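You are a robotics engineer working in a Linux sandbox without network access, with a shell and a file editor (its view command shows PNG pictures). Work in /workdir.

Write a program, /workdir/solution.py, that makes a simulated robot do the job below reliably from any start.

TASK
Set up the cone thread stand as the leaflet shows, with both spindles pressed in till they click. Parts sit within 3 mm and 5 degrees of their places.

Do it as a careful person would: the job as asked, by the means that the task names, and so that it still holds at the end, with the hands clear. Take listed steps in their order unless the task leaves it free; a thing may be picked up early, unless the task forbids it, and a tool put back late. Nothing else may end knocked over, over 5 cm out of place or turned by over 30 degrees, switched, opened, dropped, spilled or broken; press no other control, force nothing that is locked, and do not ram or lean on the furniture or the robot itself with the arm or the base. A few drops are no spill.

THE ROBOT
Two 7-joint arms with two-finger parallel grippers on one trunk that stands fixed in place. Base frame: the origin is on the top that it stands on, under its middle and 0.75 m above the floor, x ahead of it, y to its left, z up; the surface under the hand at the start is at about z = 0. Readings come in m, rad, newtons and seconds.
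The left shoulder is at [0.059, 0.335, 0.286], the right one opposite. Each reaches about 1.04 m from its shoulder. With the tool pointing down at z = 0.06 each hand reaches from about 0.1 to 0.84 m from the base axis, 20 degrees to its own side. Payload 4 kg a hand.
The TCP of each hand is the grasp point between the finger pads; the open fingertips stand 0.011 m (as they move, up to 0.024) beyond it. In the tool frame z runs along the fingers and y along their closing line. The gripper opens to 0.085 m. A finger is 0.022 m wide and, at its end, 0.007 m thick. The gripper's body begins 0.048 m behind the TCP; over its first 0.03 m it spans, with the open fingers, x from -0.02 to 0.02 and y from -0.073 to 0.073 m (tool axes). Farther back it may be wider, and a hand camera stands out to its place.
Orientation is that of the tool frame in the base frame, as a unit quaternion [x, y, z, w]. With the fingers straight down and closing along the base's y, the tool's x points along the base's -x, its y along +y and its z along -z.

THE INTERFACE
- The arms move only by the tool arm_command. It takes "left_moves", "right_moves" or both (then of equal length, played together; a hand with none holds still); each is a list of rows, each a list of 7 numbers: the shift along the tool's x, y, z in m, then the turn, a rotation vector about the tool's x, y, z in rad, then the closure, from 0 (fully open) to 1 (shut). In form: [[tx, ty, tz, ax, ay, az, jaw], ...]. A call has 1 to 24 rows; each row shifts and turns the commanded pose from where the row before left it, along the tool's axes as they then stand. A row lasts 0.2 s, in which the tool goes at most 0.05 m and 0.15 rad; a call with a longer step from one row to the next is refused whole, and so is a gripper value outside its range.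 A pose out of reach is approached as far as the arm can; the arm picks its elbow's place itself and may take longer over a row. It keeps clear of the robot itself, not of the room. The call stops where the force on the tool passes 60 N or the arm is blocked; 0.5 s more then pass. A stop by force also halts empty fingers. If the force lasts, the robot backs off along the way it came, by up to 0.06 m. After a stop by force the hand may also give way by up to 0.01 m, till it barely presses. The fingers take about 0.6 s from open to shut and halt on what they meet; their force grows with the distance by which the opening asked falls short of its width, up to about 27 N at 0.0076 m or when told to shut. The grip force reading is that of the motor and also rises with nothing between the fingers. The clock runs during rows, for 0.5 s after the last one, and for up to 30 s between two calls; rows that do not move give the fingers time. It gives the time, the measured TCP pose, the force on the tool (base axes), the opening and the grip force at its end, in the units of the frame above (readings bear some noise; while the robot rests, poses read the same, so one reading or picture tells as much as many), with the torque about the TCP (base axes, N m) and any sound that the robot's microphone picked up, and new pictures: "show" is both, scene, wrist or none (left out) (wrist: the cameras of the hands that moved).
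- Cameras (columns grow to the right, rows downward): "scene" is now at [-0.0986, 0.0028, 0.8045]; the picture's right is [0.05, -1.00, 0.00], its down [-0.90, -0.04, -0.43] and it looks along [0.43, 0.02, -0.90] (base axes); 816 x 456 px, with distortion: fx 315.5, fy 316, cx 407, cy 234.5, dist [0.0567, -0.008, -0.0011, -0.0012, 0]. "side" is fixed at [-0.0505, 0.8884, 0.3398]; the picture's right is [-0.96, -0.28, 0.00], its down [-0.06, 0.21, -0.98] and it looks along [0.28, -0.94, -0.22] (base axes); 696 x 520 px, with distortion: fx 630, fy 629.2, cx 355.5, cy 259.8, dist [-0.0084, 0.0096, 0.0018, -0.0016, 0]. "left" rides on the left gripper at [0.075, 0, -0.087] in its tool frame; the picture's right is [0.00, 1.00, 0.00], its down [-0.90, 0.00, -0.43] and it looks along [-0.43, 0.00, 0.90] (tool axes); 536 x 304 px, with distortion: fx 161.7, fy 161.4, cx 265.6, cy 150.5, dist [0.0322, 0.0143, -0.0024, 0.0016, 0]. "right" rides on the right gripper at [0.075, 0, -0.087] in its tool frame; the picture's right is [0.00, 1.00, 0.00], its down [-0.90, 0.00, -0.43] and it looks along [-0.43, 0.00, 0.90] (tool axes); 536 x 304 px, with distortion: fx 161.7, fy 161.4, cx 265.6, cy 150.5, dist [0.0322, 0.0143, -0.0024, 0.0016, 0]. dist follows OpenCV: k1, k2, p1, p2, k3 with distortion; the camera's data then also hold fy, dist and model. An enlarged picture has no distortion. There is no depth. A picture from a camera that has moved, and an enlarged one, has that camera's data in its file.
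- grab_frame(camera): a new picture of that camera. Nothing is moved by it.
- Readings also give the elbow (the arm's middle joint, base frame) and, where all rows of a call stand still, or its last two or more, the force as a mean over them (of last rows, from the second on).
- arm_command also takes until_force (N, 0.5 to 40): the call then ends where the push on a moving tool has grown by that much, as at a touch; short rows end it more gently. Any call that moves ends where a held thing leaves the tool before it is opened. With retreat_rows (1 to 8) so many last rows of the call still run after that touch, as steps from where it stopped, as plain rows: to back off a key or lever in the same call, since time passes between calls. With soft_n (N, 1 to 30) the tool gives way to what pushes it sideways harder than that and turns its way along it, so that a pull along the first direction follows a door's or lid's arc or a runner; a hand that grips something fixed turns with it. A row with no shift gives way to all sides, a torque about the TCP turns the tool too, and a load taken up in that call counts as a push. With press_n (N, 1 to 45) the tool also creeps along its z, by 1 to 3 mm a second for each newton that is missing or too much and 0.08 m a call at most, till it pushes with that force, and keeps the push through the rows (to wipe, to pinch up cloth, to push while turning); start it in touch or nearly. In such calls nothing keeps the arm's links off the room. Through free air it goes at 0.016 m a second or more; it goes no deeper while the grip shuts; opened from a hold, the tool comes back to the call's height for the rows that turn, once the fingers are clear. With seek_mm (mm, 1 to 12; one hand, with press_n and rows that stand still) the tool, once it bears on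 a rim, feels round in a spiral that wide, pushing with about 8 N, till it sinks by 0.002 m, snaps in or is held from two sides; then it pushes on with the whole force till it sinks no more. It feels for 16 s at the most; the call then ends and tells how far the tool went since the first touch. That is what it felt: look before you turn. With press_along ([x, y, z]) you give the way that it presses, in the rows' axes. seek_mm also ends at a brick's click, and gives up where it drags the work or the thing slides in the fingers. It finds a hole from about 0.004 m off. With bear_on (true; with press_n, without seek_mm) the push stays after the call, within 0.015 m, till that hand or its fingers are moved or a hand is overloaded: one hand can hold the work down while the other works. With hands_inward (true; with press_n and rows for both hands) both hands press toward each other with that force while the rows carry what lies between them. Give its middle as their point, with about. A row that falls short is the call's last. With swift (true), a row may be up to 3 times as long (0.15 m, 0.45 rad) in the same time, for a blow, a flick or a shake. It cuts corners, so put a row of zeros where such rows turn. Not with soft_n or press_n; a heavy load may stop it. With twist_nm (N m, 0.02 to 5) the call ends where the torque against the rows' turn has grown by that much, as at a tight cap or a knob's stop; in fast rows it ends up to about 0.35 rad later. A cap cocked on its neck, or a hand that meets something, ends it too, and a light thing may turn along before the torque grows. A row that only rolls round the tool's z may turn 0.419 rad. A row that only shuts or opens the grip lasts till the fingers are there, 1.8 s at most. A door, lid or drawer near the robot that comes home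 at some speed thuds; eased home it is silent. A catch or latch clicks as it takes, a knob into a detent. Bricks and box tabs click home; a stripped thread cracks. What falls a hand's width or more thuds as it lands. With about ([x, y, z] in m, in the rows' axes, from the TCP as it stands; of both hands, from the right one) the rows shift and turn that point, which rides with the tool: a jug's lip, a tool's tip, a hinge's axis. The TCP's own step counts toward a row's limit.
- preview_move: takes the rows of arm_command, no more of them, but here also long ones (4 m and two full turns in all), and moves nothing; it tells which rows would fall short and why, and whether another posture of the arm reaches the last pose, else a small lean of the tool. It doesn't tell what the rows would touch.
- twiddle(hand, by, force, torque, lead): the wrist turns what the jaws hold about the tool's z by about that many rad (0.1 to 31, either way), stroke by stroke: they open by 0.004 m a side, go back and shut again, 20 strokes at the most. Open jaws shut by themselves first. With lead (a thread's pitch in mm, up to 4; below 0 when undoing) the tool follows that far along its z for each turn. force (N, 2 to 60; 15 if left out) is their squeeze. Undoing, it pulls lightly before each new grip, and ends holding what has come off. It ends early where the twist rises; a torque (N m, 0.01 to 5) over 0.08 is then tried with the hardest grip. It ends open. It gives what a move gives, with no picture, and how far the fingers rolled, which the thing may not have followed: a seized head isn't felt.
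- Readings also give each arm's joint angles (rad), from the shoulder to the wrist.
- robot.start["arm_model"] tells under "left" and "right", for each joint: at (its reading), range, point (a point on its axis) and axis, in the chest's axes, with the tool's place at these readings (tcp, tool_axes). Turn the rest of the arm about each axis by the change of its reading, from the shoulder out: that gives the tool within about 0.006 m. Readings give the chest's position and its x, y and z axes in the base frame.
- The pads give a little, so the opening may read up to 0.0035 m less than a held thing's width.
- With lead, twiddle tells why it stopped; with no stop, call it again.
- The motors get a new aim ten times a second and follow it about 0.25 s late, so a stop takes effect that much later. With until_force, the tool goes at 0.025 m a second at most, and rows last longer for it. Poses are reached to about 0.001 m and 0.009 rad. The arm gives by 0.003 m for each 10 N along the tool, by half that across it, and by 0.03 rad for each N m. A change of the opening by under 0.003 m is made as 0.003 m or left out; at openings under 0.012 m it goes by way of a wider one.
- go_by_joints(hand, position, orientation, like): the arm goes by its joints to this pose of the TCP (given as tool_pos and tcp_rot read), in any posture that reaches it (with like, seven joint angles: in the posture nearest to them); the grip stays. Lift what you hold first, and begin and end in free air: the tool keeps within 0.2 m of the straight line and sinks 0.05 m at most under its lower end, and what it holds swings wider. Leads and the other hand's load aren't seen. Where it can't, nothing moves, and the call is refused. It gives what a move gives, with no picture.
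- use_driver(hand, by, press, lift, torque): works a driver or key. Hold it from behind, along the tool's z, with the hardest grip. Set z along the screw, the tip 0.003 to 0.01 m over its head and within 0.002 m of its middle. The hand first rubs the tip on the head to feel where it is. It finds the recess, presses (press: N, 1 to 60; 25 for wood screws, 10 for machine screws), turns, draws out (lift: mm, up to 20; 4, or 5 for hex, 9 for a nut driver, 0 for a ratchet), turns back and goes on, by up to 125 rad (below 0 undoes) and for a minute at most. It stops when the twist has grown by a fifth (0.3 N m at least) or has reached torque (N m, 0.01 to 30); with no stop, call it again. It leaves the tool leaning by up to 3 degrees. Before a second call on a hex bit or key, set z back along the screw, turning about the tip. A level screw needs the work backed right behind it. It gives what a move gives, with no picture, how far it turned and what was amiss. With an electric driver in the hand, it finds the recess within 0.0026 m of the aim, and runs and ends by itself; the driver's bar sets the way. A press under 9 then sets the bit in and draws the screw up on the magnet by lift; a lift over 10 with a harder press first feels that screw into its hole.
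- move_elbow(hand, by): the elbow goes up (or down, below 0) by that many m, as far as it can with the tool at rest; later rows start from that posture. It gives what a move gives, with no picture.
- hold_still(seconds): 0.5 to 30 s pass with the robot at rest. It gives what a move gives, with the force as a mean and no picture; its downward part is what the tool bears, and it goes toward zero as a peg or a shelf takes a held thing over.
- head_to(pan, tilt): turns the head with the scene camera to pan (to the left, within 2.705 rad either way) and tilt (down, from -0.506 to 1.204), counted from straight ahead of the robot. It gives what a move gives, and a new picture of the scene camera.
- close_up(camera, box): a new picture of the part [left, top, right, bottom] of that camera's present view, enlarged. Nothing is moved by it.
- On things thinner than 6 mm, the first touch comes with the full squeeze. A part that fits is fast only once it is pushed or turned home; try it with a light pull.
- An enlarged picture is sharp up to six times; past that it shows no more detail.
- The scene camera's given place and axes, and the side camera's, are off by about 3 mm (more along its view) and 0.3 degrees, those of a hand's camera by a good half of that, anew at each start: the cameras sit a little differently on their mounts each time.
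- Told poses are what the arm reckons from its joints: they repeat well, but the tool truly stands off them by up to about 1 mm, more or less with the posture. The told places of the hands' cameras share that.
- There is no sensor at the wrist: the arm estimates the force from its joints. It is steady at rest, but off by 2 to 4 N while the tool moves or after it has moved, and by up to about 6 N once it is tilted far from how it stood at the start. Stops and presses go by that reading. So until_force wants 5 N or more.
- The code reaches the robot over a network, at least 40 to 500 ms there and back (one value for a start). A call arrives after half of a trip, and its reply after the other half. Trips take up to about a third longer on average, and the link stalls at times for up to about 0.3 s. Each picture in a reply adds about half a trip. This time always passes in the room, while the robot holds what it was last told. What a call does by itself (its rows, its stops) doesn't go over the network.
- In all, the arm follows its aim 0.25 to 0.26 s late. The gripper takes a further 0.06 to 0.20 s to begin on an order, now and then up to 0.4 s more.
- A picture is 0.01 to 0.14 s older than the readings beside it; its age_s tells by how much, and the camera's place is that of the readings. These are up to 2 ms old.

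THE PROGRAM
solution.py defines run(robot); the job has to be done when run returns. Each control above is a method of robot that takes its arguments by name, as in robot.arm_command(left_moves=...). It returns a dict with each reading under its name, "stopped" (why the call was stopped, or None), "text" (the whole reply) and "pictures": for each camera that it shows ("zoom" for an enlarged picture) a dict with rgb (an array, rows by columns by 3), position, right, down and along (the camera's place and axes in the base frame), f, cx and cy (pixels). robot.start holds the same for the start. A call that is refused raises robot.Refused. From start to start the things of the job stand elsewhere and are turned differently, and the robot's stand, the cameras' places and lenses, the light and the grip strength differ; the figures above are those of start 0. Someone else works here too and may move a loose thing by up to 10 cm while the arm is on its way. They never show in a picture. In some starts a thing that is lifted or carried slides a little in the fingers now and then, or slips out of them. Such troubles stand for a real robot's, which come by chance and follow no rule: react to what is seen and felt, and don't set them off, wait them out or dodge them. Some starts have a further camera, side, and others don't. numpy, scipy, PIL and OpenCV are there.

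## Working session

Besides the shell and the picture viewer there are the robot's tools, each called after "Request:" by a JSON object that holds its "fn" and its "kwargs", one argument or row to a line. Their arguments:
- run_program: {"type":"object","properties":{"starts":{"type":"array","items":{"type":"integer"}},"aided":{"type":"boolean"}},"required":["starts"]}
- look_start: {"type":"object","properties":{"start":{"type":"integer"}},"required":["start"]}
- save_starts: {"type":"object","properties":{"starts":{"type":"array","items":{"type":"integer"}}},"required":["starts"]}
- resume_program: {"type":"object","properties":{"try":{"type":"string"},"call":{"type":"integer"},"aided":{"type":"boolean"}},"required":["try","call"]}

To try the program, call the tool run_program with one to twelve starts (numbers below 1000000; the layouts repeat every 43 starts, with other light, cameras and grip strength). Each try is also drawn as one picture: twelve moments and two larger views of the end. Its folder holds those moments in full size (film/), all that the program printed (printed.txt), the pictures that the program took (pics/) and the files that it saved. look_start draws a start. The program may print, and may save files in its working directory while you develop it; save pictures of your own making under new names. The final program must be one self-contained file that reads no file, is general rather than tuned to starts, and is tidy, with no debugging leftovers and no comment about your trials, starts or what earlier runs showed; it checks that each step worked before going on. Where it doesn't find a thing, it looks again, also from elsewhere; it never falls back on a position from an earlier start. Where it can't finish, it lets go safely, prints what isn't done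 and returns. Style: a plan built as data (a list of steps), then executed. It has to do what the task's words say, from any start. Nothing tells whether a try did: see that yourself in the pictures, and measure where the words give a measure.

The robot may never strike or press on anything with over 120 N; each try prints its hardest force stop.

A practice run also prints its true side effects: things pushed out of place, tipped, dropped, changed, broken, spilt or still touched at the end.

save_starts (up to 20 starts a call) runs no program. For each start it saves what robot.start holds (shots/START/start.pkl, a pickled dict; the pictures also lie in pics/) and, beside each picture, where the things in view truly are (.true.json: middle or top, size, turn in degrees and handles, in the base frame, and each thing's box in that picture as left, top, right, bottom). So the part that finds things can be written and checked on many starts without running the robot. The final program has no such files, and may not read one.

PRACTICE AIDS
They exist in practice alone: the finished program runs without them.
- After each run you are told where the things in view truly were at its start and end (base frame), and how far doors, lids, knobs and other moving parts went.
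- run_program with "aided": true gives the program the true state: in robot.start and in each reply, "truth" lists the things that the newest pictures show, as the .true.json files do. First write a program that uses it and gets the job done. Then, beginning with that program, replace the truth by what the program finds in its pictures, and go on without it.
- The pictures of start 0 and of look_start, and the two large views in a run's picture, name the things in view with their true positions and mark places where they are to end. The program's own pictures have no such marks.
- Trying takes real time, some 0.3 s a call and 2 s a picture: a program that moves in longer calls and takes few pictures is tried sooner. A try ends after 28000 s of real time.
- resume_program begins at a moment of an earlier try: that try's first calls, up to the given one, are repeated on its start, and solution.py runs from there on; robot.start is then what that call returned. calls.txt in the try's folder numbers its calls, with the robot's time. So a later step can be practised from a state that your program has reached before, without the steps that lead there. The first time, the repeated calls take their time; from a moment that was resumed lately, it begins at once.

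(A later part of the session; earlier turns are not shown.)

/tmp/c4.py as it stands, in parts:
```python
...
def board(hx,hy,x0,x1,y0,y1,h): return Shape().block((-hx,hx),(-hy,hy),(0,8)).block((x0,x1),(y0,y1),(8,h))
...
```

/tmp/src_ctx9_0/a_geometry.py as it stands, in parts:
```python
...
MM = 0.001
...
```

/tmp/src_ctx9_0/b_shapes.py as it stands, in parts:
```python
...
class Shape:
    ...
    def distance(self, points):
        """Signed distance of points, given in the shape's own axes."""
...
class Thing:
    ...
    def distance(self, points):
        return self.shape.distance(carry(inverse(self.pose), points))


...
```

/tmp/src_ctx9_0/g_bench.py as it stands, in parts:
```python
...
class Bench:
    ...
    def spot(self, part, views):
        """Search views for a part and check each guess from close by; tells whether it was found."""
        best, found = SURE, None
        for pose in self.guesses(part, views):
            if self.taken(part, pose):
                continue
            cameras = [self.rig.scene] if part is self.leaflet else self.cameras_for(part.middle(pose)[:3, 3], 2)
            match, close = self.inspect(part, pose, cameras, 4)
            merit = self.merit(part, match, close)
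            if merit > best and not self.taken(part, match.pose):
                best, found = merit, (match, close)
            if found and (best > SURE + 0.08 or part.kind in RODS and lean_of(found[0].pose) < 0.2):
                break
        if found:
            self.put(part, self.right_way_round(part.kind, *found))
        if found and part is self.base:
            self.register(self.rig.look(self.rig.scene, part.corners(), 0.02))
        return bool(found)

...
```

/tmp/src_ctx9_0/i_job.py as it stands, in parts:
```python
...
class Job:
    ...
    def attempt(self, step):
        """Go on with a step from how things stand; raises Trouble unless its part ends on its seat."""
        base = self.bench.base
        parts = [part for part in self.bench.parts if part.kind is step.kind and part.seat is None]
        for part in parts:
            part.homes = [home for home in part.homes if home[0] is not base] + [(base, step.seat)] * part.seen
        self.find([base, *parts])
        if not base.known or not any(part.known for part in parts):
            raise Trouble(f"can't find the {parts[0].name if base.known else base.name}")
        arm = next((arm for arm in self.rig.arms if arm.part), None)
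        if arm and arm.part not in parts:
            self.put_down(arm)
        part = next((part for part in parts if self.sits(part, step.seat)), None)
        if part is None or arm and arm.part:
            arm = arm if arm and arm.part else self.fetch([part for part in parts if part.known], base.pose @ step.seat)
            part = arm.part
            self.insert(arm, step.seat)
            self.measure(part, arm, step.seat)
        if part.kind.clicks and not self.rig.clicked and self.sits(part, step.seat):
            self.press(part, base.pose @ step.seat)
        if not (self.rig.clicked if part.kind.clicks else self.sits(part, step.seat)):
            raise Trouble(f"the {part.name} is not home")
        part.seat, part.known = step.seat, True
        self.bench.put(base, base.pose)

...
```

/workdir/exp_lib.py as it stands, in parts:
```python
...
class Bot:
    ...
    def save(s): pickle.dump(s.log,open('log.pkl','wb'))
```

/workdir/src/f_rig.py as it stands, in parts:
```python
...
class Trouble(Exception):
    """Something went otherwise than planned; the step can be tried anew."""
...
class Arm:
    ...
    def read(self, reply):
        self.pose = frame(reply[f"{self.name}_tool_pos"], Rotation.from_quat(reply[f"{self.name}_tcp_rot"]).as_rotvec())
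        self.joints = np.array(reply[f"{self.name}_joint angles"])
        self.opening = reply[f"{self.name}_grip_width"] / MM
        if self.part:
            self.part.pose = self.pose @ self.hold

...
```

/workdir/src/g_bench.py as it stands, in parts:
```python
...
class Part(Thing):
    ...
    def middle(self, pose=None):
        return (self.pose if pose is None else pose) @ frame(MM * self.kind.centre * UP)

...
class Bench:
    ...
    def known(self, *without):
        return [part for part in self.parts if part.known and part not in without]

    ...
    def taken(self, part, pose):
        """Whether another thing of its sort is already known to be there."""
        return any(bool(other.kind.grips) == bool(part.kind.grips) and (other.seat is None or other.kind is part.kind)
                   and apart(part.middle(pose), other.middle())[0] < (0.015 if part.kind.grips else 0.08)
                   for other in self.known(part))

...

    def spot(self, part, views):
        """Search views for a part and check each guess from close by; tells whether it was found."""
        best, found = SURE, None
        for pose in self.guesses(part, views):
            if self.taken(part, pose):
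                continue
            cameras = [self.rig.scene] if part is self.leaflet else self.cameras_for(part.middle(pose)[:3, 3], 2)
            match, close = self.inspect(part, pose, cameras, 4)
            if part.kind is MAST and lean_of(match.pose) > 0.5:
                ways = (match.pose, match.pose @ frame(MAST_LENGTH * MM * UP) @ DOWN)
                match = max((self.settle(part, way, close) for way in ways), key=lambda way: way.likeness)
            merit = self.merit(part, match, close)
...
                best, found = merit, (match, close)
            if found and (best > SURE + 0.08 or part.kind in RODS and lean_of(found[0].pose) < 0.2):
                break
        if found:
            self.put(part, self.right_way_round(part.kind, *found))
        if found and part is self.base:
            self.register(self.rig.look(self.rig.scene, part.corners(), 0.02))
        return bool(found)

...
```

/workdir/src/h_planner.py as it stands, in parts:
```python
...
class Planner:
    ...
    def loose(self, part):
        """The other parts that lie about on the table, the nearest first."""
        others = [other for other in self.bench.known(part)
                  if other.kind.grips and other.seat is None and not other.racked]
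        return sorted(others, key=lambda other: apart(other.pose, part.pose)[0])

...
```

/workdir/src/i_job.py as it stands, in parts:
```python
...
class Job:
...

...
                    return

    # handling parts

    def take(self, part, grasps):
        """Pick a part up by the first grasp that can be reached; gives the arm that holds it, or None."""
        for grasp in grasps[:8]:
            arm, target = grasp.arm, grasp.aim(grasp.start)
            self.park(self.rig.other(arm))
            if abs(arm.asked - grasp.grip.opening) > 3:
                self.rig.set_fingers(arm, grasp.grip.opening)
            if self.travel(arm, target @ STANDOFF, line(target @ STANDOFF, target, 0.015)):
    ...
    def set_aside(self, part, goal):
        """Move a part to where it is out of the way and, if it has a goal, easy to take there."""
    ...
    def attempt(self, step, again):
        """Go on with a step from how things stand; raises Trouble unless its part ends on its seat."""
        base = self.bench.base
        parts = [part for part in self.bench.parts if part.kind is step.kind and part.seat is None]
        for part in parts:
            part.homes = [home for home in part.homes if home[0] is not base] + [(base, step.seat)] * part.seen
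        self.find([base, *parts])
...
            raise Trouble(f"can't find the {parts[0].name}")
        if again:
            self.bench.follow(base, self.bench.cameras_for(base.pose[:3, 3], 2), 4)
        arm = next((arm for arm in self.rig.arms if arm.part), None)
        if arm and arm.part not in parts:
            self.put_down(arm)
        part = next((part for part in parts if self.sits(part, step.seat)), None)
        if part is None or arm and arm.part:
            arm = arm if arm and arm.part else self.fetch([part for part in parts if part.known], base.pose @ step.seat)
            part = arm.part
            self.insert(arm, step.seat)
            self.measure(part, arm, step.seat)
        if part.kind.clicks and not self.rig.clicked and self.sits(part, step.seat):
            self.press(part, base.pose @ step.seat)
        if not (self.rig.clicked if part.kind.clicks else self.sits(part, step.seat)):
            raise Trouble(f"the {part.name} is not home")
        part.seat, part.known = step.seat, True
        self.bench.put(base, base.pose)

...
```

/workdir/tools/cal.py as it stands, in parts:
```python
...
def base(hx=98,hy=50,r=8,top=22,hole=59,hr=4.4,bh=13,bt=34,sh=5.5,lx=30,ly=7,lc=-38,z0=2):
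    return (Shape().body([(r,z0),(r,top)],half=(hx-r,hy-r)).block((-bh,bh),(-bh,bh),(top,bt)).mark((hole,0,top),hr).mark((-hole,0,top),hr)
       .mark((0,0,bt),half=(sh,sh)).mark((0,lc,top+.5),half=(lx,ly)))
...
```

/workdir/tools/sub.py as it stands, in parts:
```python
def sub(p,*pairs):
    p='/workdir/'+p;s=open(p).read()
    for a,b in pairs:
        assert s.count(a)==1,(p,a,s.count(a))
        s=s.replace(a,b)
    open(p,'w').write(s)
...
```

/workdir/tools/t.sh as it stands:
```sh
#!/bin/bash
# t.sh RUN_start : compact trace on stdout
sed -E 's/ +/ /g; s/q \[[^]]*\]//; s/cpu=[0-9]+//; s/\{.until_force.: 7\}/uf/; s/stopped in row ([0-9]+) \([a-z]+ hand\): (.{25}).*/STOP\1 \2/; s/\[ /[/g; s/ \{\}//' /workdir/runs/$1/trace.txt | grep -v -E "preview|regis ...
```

```bash
cd /workdir && cat > /tmp/endfilm.py <<'E'
import sys,glob
from PIL import Image,ImageDraw
ims=[]
for r in sys.argv[1:]:
    im=Image.open(f'/workdir/runs/{r}/film.png').convert('RGB');w,h=im.size
    im=im.crop((0,int(h*.58),w,h));im=im.resize((800,int(800*im.size[1]/w)));ImageDraw.Draw(im).text((3,3),r,fill=(255,255,0));ims.append(im)
H=max(i.size[1] for i in ims);m=Image.new('RGB',(1600,H*((len(ims)+1)//2)))
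for k,i in enumerate(ims): m.paste(i,(800*(k%2),H*(k//2)))
m.save('/tmp/o.png')
E
cp /tmp/endfilm.py tools/; python3 tools/endfilm.py 035_start7 035_start28 035_start31 034_start2
```

```text
(no output)
```

View /tmp/o.png

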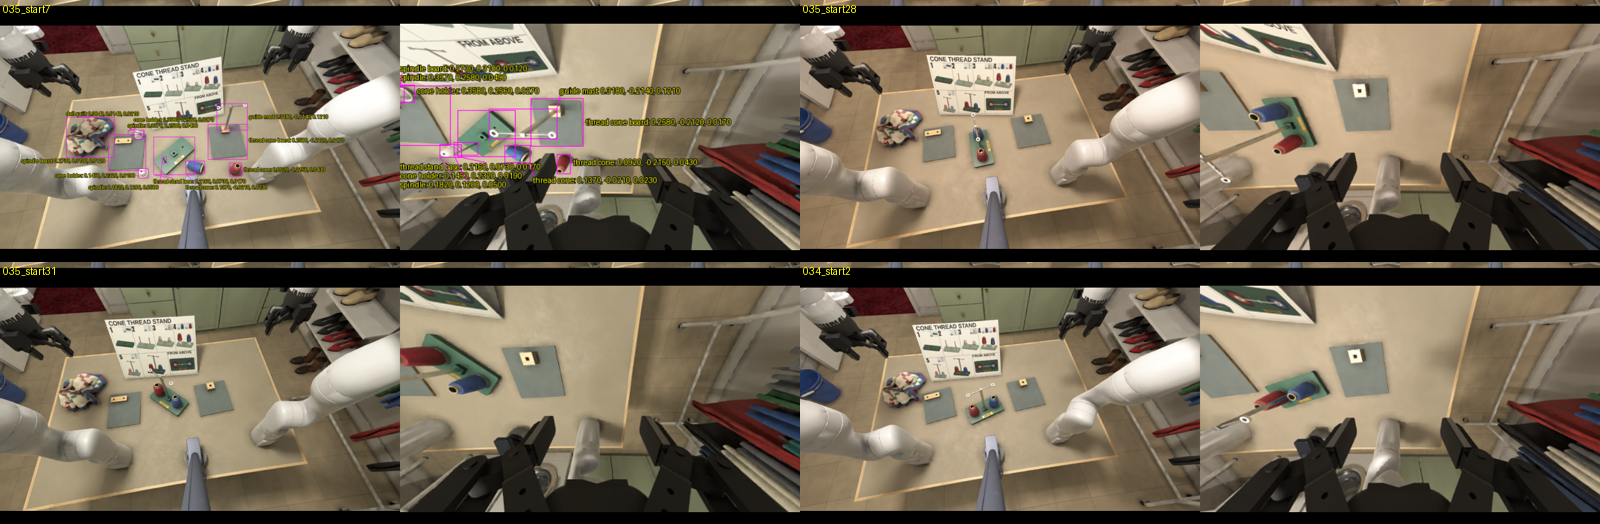

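```bash
cd /workdir && python3 - <<'E'
exec(open('/workdir/tools/sub.py').read())
sub('src/g_bench.py',
('''    def spot(self, part, views):
''','''    def buried(self, part, pose):
        """Whether a part at this pose would be inside the base or a board."""
        return any(other.distance(part.middle(pose)[:3, 3]) < -2 * MM for other in self.known(part) if other.kind.deck)

    def spot(self, part, views):
'''),
('''            if merit > best and not self.taken(part, match.pose):
''','''            if merit > best and not self.taken(part, match.pose) and not self.buried(part, match.pose):
'''))
sub('src/i_job.py',
('''        if not base.known or not any(part.known for part in parts):
            raise Trouble(f"can't find the {parts[0].name if base.known else base.name}")
''','''        if not base.known:
            raise Trouble("can't find the base")
        if not any(part.known for part in parts):
            self.uncover(parts[0])
            raise Trouble(f"can't find the {parts[0].name}")
'''),
('''    # handling parts
''','''    def uncover(self, part):
        """Move the nearest loose thing away from where a part got lost, as it may lie under it or on it."""
        if part.seen and not any(arm.part for arm in self.rig.arms):
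            for other in self.planner.loose(part):
                if np.linalg.norm((other.pose - part.pose)[:2, 3]) < 0.12 and self.set_aside(other, None):
                    return

    # handling parts
'''))
E
./build.sh dev /tmp/exp.py; grep -n "INJECTED" runs/035_start7/trace.txt; grep -n "done: press the left" -B3 runs/035_start7/trace.txt | cut -c1-100
```

```text
2153 solution.py
41:press the left spindle into the base: INJECTED drop of spindle
146-   fit525 register BASE ['r119'] q0.89/0.88 [0.89] [0.65] at [214.3  73.3  -0.8] moved [-1.6  0.
147-   fit526 gauge SPINDLE ['l117', 's118', 'r119'] q0.81/0.81 [0.83 0.8  0.8 ] [1. 1. 1.] at [181.
148-  seated [-0.33 -0.05  0.12] 0.5 [0.83 0.8  0.8 ]
149:done: press the left spindle into the base
```

Request:
{"fn": "run_program", "kwargs": {
  "starts": [7,18,1,6,11,16,19,25],
  "aided": true
}}

```text
start 7: the program ran to its end; ended at 473 s after 376 calls; force stops 0; side effects: none; picture: runs/036_start7/film.png
truly, at the start (base frame, m): thread stand base middle [0.216, 0.073, 0.017], turned -54.0 degrees; cone holder middle [0.145, 0.232, 0.019], turned 156.0 degrees; thread cone middle [0.092, -0.215, 0.043], turned 116.0 degrees; cone holder middle [0.359, 0.258, 0.027], turned -59.0 degrees; thread cone middle [0.137, -0.021, 0.023], turned -48.0 degrees; guide mast middle [0.318, -0.214, 0.121], turned -92.0 degrees; spindle middle [0.332, 0.355, 0.051], turned -95.0 degrees; spindle middle [0.327, 0.305, 0.051], turned -95.0 degrees; thread stand leaflet middle [0.507, -0.015, 0.133], turned -83.0 degrees; spindle board middle [0.273, 0.31, 0.012], turned -95.0 degrees; doll quilt middle [0.384, 0.514, 0.021], its own corners [[0.357, 0.55, 0.001], [0.293, 0.418, 0.013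], [0.444, 0.426, 0.001], [0.398, 0.603, 0.005]], 28% lying open; thread cone board middle [0.258, -0.212, 0.017], turned -92.0 degrees
truly, at the end (base frame, m): thread stand base middle [0.216, 0.073, 0.017], turned -54.0 degrees; cone holder middle [0.181, 0.12, 0.039], turned 162.0 degrees; thread cone middle [0.18, 0.121, 0.067], turned 92.0 degrees; cone holder middle [0.25, 0.027, 0.039], turned -157.0 degrees; thread cone middle [0.249, 0.026, 0.067], turned -162.0 degrees; guide mast middle [0.216, 0.074, 0.12], turned -54.0 degrees; spindle middle [0.25, 0.027, 0.05], turned -129.0 degrees; spindle middle [0.181, 0.12, 0.05], turned -159.0 degrees; doll quilt middle [0.384, 0.514, 0.021], its own corners [[0.357, 0.55, 0.001], [0.293, 0.418, 0.013], [0.444, 0.426, 0.001], [0.398, 0.603, 0.005]], 28% lying open; spindle board middle [0.272, 0.31, 0.012], turned -95.0 degrees; thread cone board middle [0.258, -0.212, 0.017], turned -92.0 degrees
press the left spindle into the base: INJECTED drop of spindle
done: press the left spindle into the base
done: press the right spindle into the base
slide a holder onto the left spindle: the holder is not where it was
done: slide a holder onto the left spindle
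done: slide a holder onto the right spindle
done: set the red cone on the left holder
done: set the blue cone on the right holder
done: stand the mast in its socket, eyes over the cones

start 18: the program ran to its end; ended at 544 s after 459 calls; force stops 0; side effects: none; picture: runs/036_start18/film.png
truly, at the start (base frame, m): thread stand base middle [0.314, 0.005, 0.017], turned -124.0 degrees; cone holder middle [0.36, 0.162, 0.027], turned 64.0 degrees; thread cone middle [0.246, -0.281, 0.051], turned 153.0 degrees; cone holder middle [0.218, 0.192, 0.027], turned 33.0 degrees; thread cone middle [0.181, -0.112, 0.023], turned 42.0 degrees; guide mast middle [0.395, -0.244, 0.121], turned -87.0 degrees; spindle middle [0.358, 0.275, 0.051], turned -95.0 degrees; spindle middle [0.353, 0.225, 0.051], turned -95.0 degrees; thread stand leaflet middle [0.559, -0.036, 0.133], turned -90.0 degrees; spindle board middle [0.299, 0.231, 0.012], turned -95.0 degrees; thread cone board middle [0.335, -0.247, 0.017], turned -87.0 degrees; doll quilt middle [0.434, 0.464, 0.021], its own corners [[0.407, 0.5, 0.001], [0.343, 0.368, 0.013], [0.494, 0.375, 0.001], [0.448, 0.553, 0.005]], 28% lying open
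truly, at the end (base frame, m): thread stand base middle [0.314, 0.005, 0.017], turned -124.0 degrees; cone holder middle [0.346, 0.053, 0.039], turned 135.0 degrees; thread cone middle [0.346, 0.054, 0.067], turned -122.0 degrees; cone holder middle [0.283, -0.044, 0.039], turned 74.0 degrees; thread cone middle [0.282, -0.043, 0.067], turned 121.0 degrees; guide mast middle [0.314, 0.005, 0.12], turned 56.0 degrees; spindle middle [0.282, -0.043, 0.05], turned 133.0 degrees; spindle middle [0.347, 0.053, 0.05], turned -124.0 degrees; doll quilt middle [0.434, 0.464, 0.021], its own corners [[0.407, 0.5, 0.001], [0.343, 0.368, 0.013], [0.494, 0.375, 0.001], [0.448, 0.553, 0.005]], 28% lying open; thread cone board middle [0.335, -0.247, 0.017], turned -87.0 degrees; spindle board middle [0.299, 0.231, 0.012], turned -95.0 degrees
press the left spindle into the base: INJECTED drop of spindle
press the left spindle into the base: the spindle slipped out of the fingers
done: press the left spindle into the base
done: press the right spindle into the base
done: slide a holder onto the left spindle
done: slide a holder onto the right spindle
set the red cone on the left holder: the red cone slipped out of the fingers
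set the red cone on the left holder: the red cone slipped out of the fingers
done: set the red cone on the left holder
set the blue cone on the right holder: no way to carry the blue cone to its place
done: set the blue cone on the right holder
done: stand the mast in its socket, eyes over the cones

start 1: the program ran to its end; ended at 391 s after 354 calls; force stops 0; side effects: none; picture: runs/036_start1/film.png
truly, at the start (base frame, m): thread stand base middle [0.313, -0.012, 0.017], turned -18.0 degrees; cone holder middle [0.295, 0.307, 0.027], turned -86.0 degrees; thread cone middle [0.251, -0.332, 0.051], turned 102.0 degrees; cone holder middle [0.217, 0.177, 0.027], turned -97.0 degrees; thread cone middle [0.287, -0.197, 0.051], turned 25.0 degrees; guide mast middle [0.36, -0.247, 0.121], turned -88.0 degrees; spindle middle [0.36, 0.285, 0.051], turned -90.0 degrees; spindle middle [0.36, 0.235, 0.051], turned -90.0 degrees; thread stand leaflet middle [0.551, -0.081, 0.133], turned -89.0 degrees; thread cone board middle [0.3, -0.248, 0.017], turned -88.0 degrees; spindle board middle [0.305, 0.235, 0.012], turned -90.0 degrees
truly, at the end (base frame, m): thread stand base middle [0.313, -0.012, 0.017], turned -18.0 degrees; cone holder middle [0.368, -0.03, 0.039], turned -134.0 degrees; thread cone middle [0.258, 0.005, 0.067], turned 144.0 degrees; cone holder middle [0.259, 0.005, 0.039], turned -40.0 degrees; thread cone middle [0.369, -0.029, 0.067], turned -84.0 degrees; guide mast middle [0.313, -0.012, 0.12], turned -18.0 degrees; spindle middle [0.258, 0.005, 0.05], turned -123.0 degrees; spindle middle [0.369, -0.03, 0.05], turned -108.0 degrees; doll quilt middle [0.434, 0.464, 0.021], its own corners [[0.407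, 0.5, 0.001], [0.343, 0.368, 0.013], [0.494, 0.375, 0.001], [0.448, 0.553, 0.005]], 28% lying open; thread cone board middle [0.299, -0.248, 0.017], turned -88.0 degrees; spindle board middle [0.305, 0.235, 0.012], turned -90.0 degrees
press the left spindle into the base: INJECTED drop of spindle
done: press the left spindle into the base
done: press the right spindle into the base
done: slide a holder onto the left spindle
done: slide a holder onto the right spindle
done: set the red cone on the left holder
done: set the blue cone on the right holder
done: stand the mast in its socket, eyes over the cones

start 6: the program ran to its end; ended at 495 s after 375 calls; force stops 0; side effects: none; picture: runs/036_start6/film.png
truly, at the start (base frame, m): thread stand base middle [0.232, -0.134, 0.017], turned 166.0 degrees; cone holder middle [0.156, 0.034, 0.025], turned -42.0 degrees; thread cone middle [0.199, -0.568, 0.023], turned 11.0 degrees; cone holder middle [0.366, 0.046, 0.024], turned 20.0 degrees; thread cone middle [0.257, -0.365, 0.051], turned 59.0 degrees; guide mast middle [0.315, -0.395, 0.121], turned -90.0 degrees; spindle middle [0.308, 0.139, 0.051], turned -86.0 degrees; spindle middle [0.311, 0.089, 0.051], turned -86.0 degrees; thread stand leaflet middle [0.529, -0.222, 0.133], turned -86.0 degrees; thread cone board middle [0.255, -0.395, 0.017], turned -90.0 degrees; spindle board middle [0.256, 0.086, 0.012], turned -86.0 degrees
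truly, at the end (base frame, m): thread stand base middle [0.232, -0.134, 0.017], turned 166.0 degrees; cone holder middle [0.289, -0.147, 0.039], turned -42.0 degrees; thread cone middle [0.288, -0.147, 0.067], turned -155.0 degrees; cone holder middle [0.176, -0.12, 0.039], turned 169.0 degrees; thread cone middle [0.176, -0.121, 0.067], turned -104.0 degrees; guide mast middle [0.232, -0.134, 0.12], turned -14.0 degrees; spindle middle [0.176, -0.12, 0.05], turned -74.0 degrees; spindle middle [0.289, -0.148, 0.05], turned -88.0 degrees; doll quilt middle [0.384, 0.314, 0.021], its own corners [[0.357, 0.35, 0.001], [0.293, 0.218, 0.013], [0.444, 0.226, 0.001], [0.398, 0.403, 0.005]], 28% lying open; thread cone board middle [0.255, -0.395, 0.017], turned -90.0 degrees; thread stand leaflet middle [0.529, -0.222, 0.133], turned -86.0 degrees
press the left spindle into the base: INJECTED drop of spindle
done: press the left spindle into the base
done: press the right spindle into the base
done: slide a holder onto the left spindle
done: slide a holder onto the right spindle
done: set the red cone on the left holder
done: set the blue cone on the right holder
done: stand the mast in its socket, eyes over the cones

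start 11: the program ran to its end; ended at 466 s after 362 calls; force stops 0; side effects: none; picture: runs/036_start11/film.png
truly, at the start (base frame, m): thread stand base middle [0.183, -0.18, 0.017], turned 104.0 degrees; cone holder middle [0.222, 0.054, 0.027], turned 61.0 degrees; thread cone middle [0.185, -0.483, 0.051], turned 10.0 degrees; cone holder middle [0.3, -0.011, 0.027], turned 63.0 degrees; thread cone middle [0.277, -0.411, 0.051], turned 115.0 degrees; guide mast middle [0.334, -0.439, 0.121], turned -87.0 degrees; spindle middle [0.31, 0.085, 0.051], turned -90.0 degrees; spindle middle [0.31, 0.035, 0.051], turned -90.0 degrees; thread stand leaflet middle [0.521, -0.252, 0.133], turned -95.0 degrees; thread cone board middle [0.274, -0.442, 0.017], turned -87.0 degrees; spindle board middle [0.255, 0.035, 0.012], turned -90.0 degrees; doll quilt middle [0.384, 0.264, 0.021], its own corners [[0.357, 0.3, 0.001], [0.293, 0.168, 0.013], [0.444, 0.176, 0.001], [0.398, 0.353, 0.005]], 28% lying open
truly, at the end (base frame, m): 
press the left spindle into the base: INJECTED drop of spindle
done: press the left spindle into the base
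done: press the right spindle into the base
done: slide a holder onto the left spindle
done: slide a holder onto the right spindle
done: set the red cone on the left holder
done: set the blue cone on the right holder
done: stand the mast in its socket, eyes over the cones

start 16: the program ran to its end; ended at 543 s after 423 calls; force stops 0; side effects: thread cone1 is still touched; picture: runs/036_start16/film.png
truly, at the start (base frame, m): thread stand base middle [0.219, -0.227, 0.017], turned 69.0 degrees; cone holder middle [0.328, -0.061, 0.023], turned -98.0 degrees; thread cone middle [0.158, -0.617, 0.023], turned -30.0 degrees; cone holder middle [0.245, -0.003, 0.027], turned 46.0 degrees; thread cone middle [0.183, -0.408, 0.051], turned 161.0 degrees; guide mast middle [0.315, -0.445, 0.121], turned -90.0 degrees; spindle middle [0.31, 0.085, 0.051], turned -90.0 degrees; spindle middle [0.31, 0.035, 0.051], turned -90.0 degrees; thread stand leaflet middle [0.513, -0.174, 0.133], turned -98.0 degrees; thread cone board middle [0.255, -0.445, 0.017], turned -90.0 degrees; spindle board middle [0.255, 0.035, 0.012], turned -90.0 degrees
truly, at the end (base frame, m): thread stand base middle [0.219, -0.227, 0.017], turned 69.0 degrees; cone holder middle [0.24, -0.173, 0.039], turned 167.0 degrees; thread cone middle [0.198, -0.28, 0.067], turned -10.0 degrees; cone holder middle [0.198, -0.281, 0.039], turned 85.0 degrees; thread cone middle [0.141, -0.323, 0.034], turned -178.0 degrees; guide mast middle [0.315, -0.445, 0.121], turned -90.0 degrees; spindle middle [0.198, -0.281, 0.05], turned -66.0 degrees; spindle middle [0.24, -0.173, 0.05], turned -143.0 degrees; doll quilt middle [0.384, 0.264, 0.021], its own corners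 [[0.357, 0.3, 0.001], [0.293, 0.168, 0.013], [0.444, 0.176, 0.001], [0.398, 0.353, 0.005]], 28% lying open; thread cone board middle [0.255, -0.445, 0.017], turned -90.0 degrees
press the left spindle into the base: INJECTED drop of spindle
done: press the left spindle into the base
done: press the right spindle into the base
done: slide a holder onto the left spindle
done: slide a holder onto the right spindle
done: set the red cone on the left holder
set the blue cone on the right holder: the blue cone slipped out of the fingers
set the blue cone on the right holder: no way to move the blue cone
set the blue cone on the right holder: no way to move the blue cone
set the blue cone on the right holder: no way to move the blue cone
set the blue cone on the right holder: no way to move the blue cone
set the blue cone on the right holder: no way to move the blue cone
set the blue cone on the right holder: no way to move the blue cone
set the blue cone on the right holder: no way to move the blue cone
set the blue cone on the right holder: no way to move the blue cone
set the blue cone on the right holder: no way to move the blue cone
set the blue cone on the right holder: no way to move the blue cone
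set the blue cone on the right holder: no way to move the blue cone
not done: set the blue cone on the right holder
not done: stand the mast in its socket, eyes over the cones

start 19: the program ran to its end; ended at 584 s after 371 calls; force stops 0; side effects: none; picture: runs/036_start19/film.png
truly, at the start (base frame, m): thread stand base middle [0.331, -0.011, 0.017], turned -110.0 degrees; cone holder middle [0.237, 0.252, 0.027], turned 25.0 degrees; thread cone middle [0.249, -0.289, 0.051], turned 67.0 degrees; cone holder middle [0.417, 0.213, 0.024], turned 94.0 degrees; thread cone middle [0.267, -0.184, 0.051], turned 15.0 degrees; guide mast middle [0.376, -0.234, 0.121], turned -83.0 degrees; spindle middle [0.366, 0.293, 0.051], turned -90.0 degrees; spindle middle [0.366, 0.243, 0.051], turned -90.0 degrees; thread stand leaflet middle [0.569, 0.003, 0.133], turned -88.0 degrees; thread cone board middle [0.317, -0.242, 0.017], turned -83.0 degrees; spindle board middle [0.311, 0.243, 0.012], turned -90.0 degrees
truly, at the end (base frame, m): 
press the left spindle into the base: INJECTED drop of spindle
done: press the left spindle into the base
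done: press the right spindle into the base
slide a holder onto the left spindle: the holder is not where it was
done: slide a holder onto the left spindle
done: slide a holder onto the right spindle
done: set the red cone on the left holder
done: set the blue cone on the right holder
done: stand the mast in its socket, eyes over the cones

start 25: the program ran to its end; ended at 537 s after 368 calls; force stops 0; side effects: none; picture: runs/036_start25/film.png
truly, at the start (base frame, m): thread stand base middle [0.282, -0.013, 0.017], turned 7.0 degrees; cone holder middle [0.414, 0.253, 0.023], turned -126.0 degrees; thread cone middle [0.212, -0.292, 0.051], turned -108.0 degrees; cone holder middle [0.2, 0.143, 0.019], turned -121.0 degrees; thread cone middle [0.307, -0.214, 0.051], turned -16.0 degrees; guide mast middle [0.368, -0.242, 0.121], turned -93.0 degrees; spindle middle [0.36, 0.294, 0.051], turned -89.0 degrees; spindle middle [0.361, 0.244, 0.051], turned -89.0 degrees; thread stand leaflet middle [0.589, -0.071, 0.133], turned -88.0 degrees; thread cone board middle [0.308, -0.239, 0.017], turned -93.0 degrees; spindle board middle [0.306, 0.242, 0.012], turned -89.0 degrees
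truly, at the end (base frame, m): thread stand base middle [0.282, -0.013, 0.017], turned 7.0 degrees; cone holder middle [0.224, -0.02, 0.039], turned -137.0 degrees; thread cone middle [0.225, -0.02, 0.067], turned -101.0 degrees; cone holder middle [0.339, -0.006, 0.039], turned -24.0 degrees; thread cone middle [0.338, -0.007, 0.067], turned -83.0 degrees; guide mast middle [0.282, -0.013, 0.12], turned 7.0 degrees; spindle middle [0.224, -0.02, 0.05], turned -128.0 degrees; spindle middle [0.34, -0.006, 0.05], turned -143.0 degrees; doll quilt middle [0.434, 0.464, 0.021], its own corners [[0.407, 0.5, 0.001], [0.343, 0.368, 0.013], [0.494, 0.376, 0.001], [0.448, 0.553, 0.005]], 28% lying open; spindle board middle [0.306, 0.242, 0.012], turned -89.0 degrees; thread cone board middle [0.308, -0.239, 0.017], turned -93.0 degrees
press the left spindle into the base: INJECTED drop of spindle
done: press the left spindle into the base
done: press the right spindle into the base
done: slide a holder onto the left spindle
done: slide a holder onto the right spindle
done: set the red cone on the left holder
set the blue cone on the right holder: the blue cone is not where it was
done: set the blue cone on the right holder
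done: stand the mast in its socket, eyes over the cones
```

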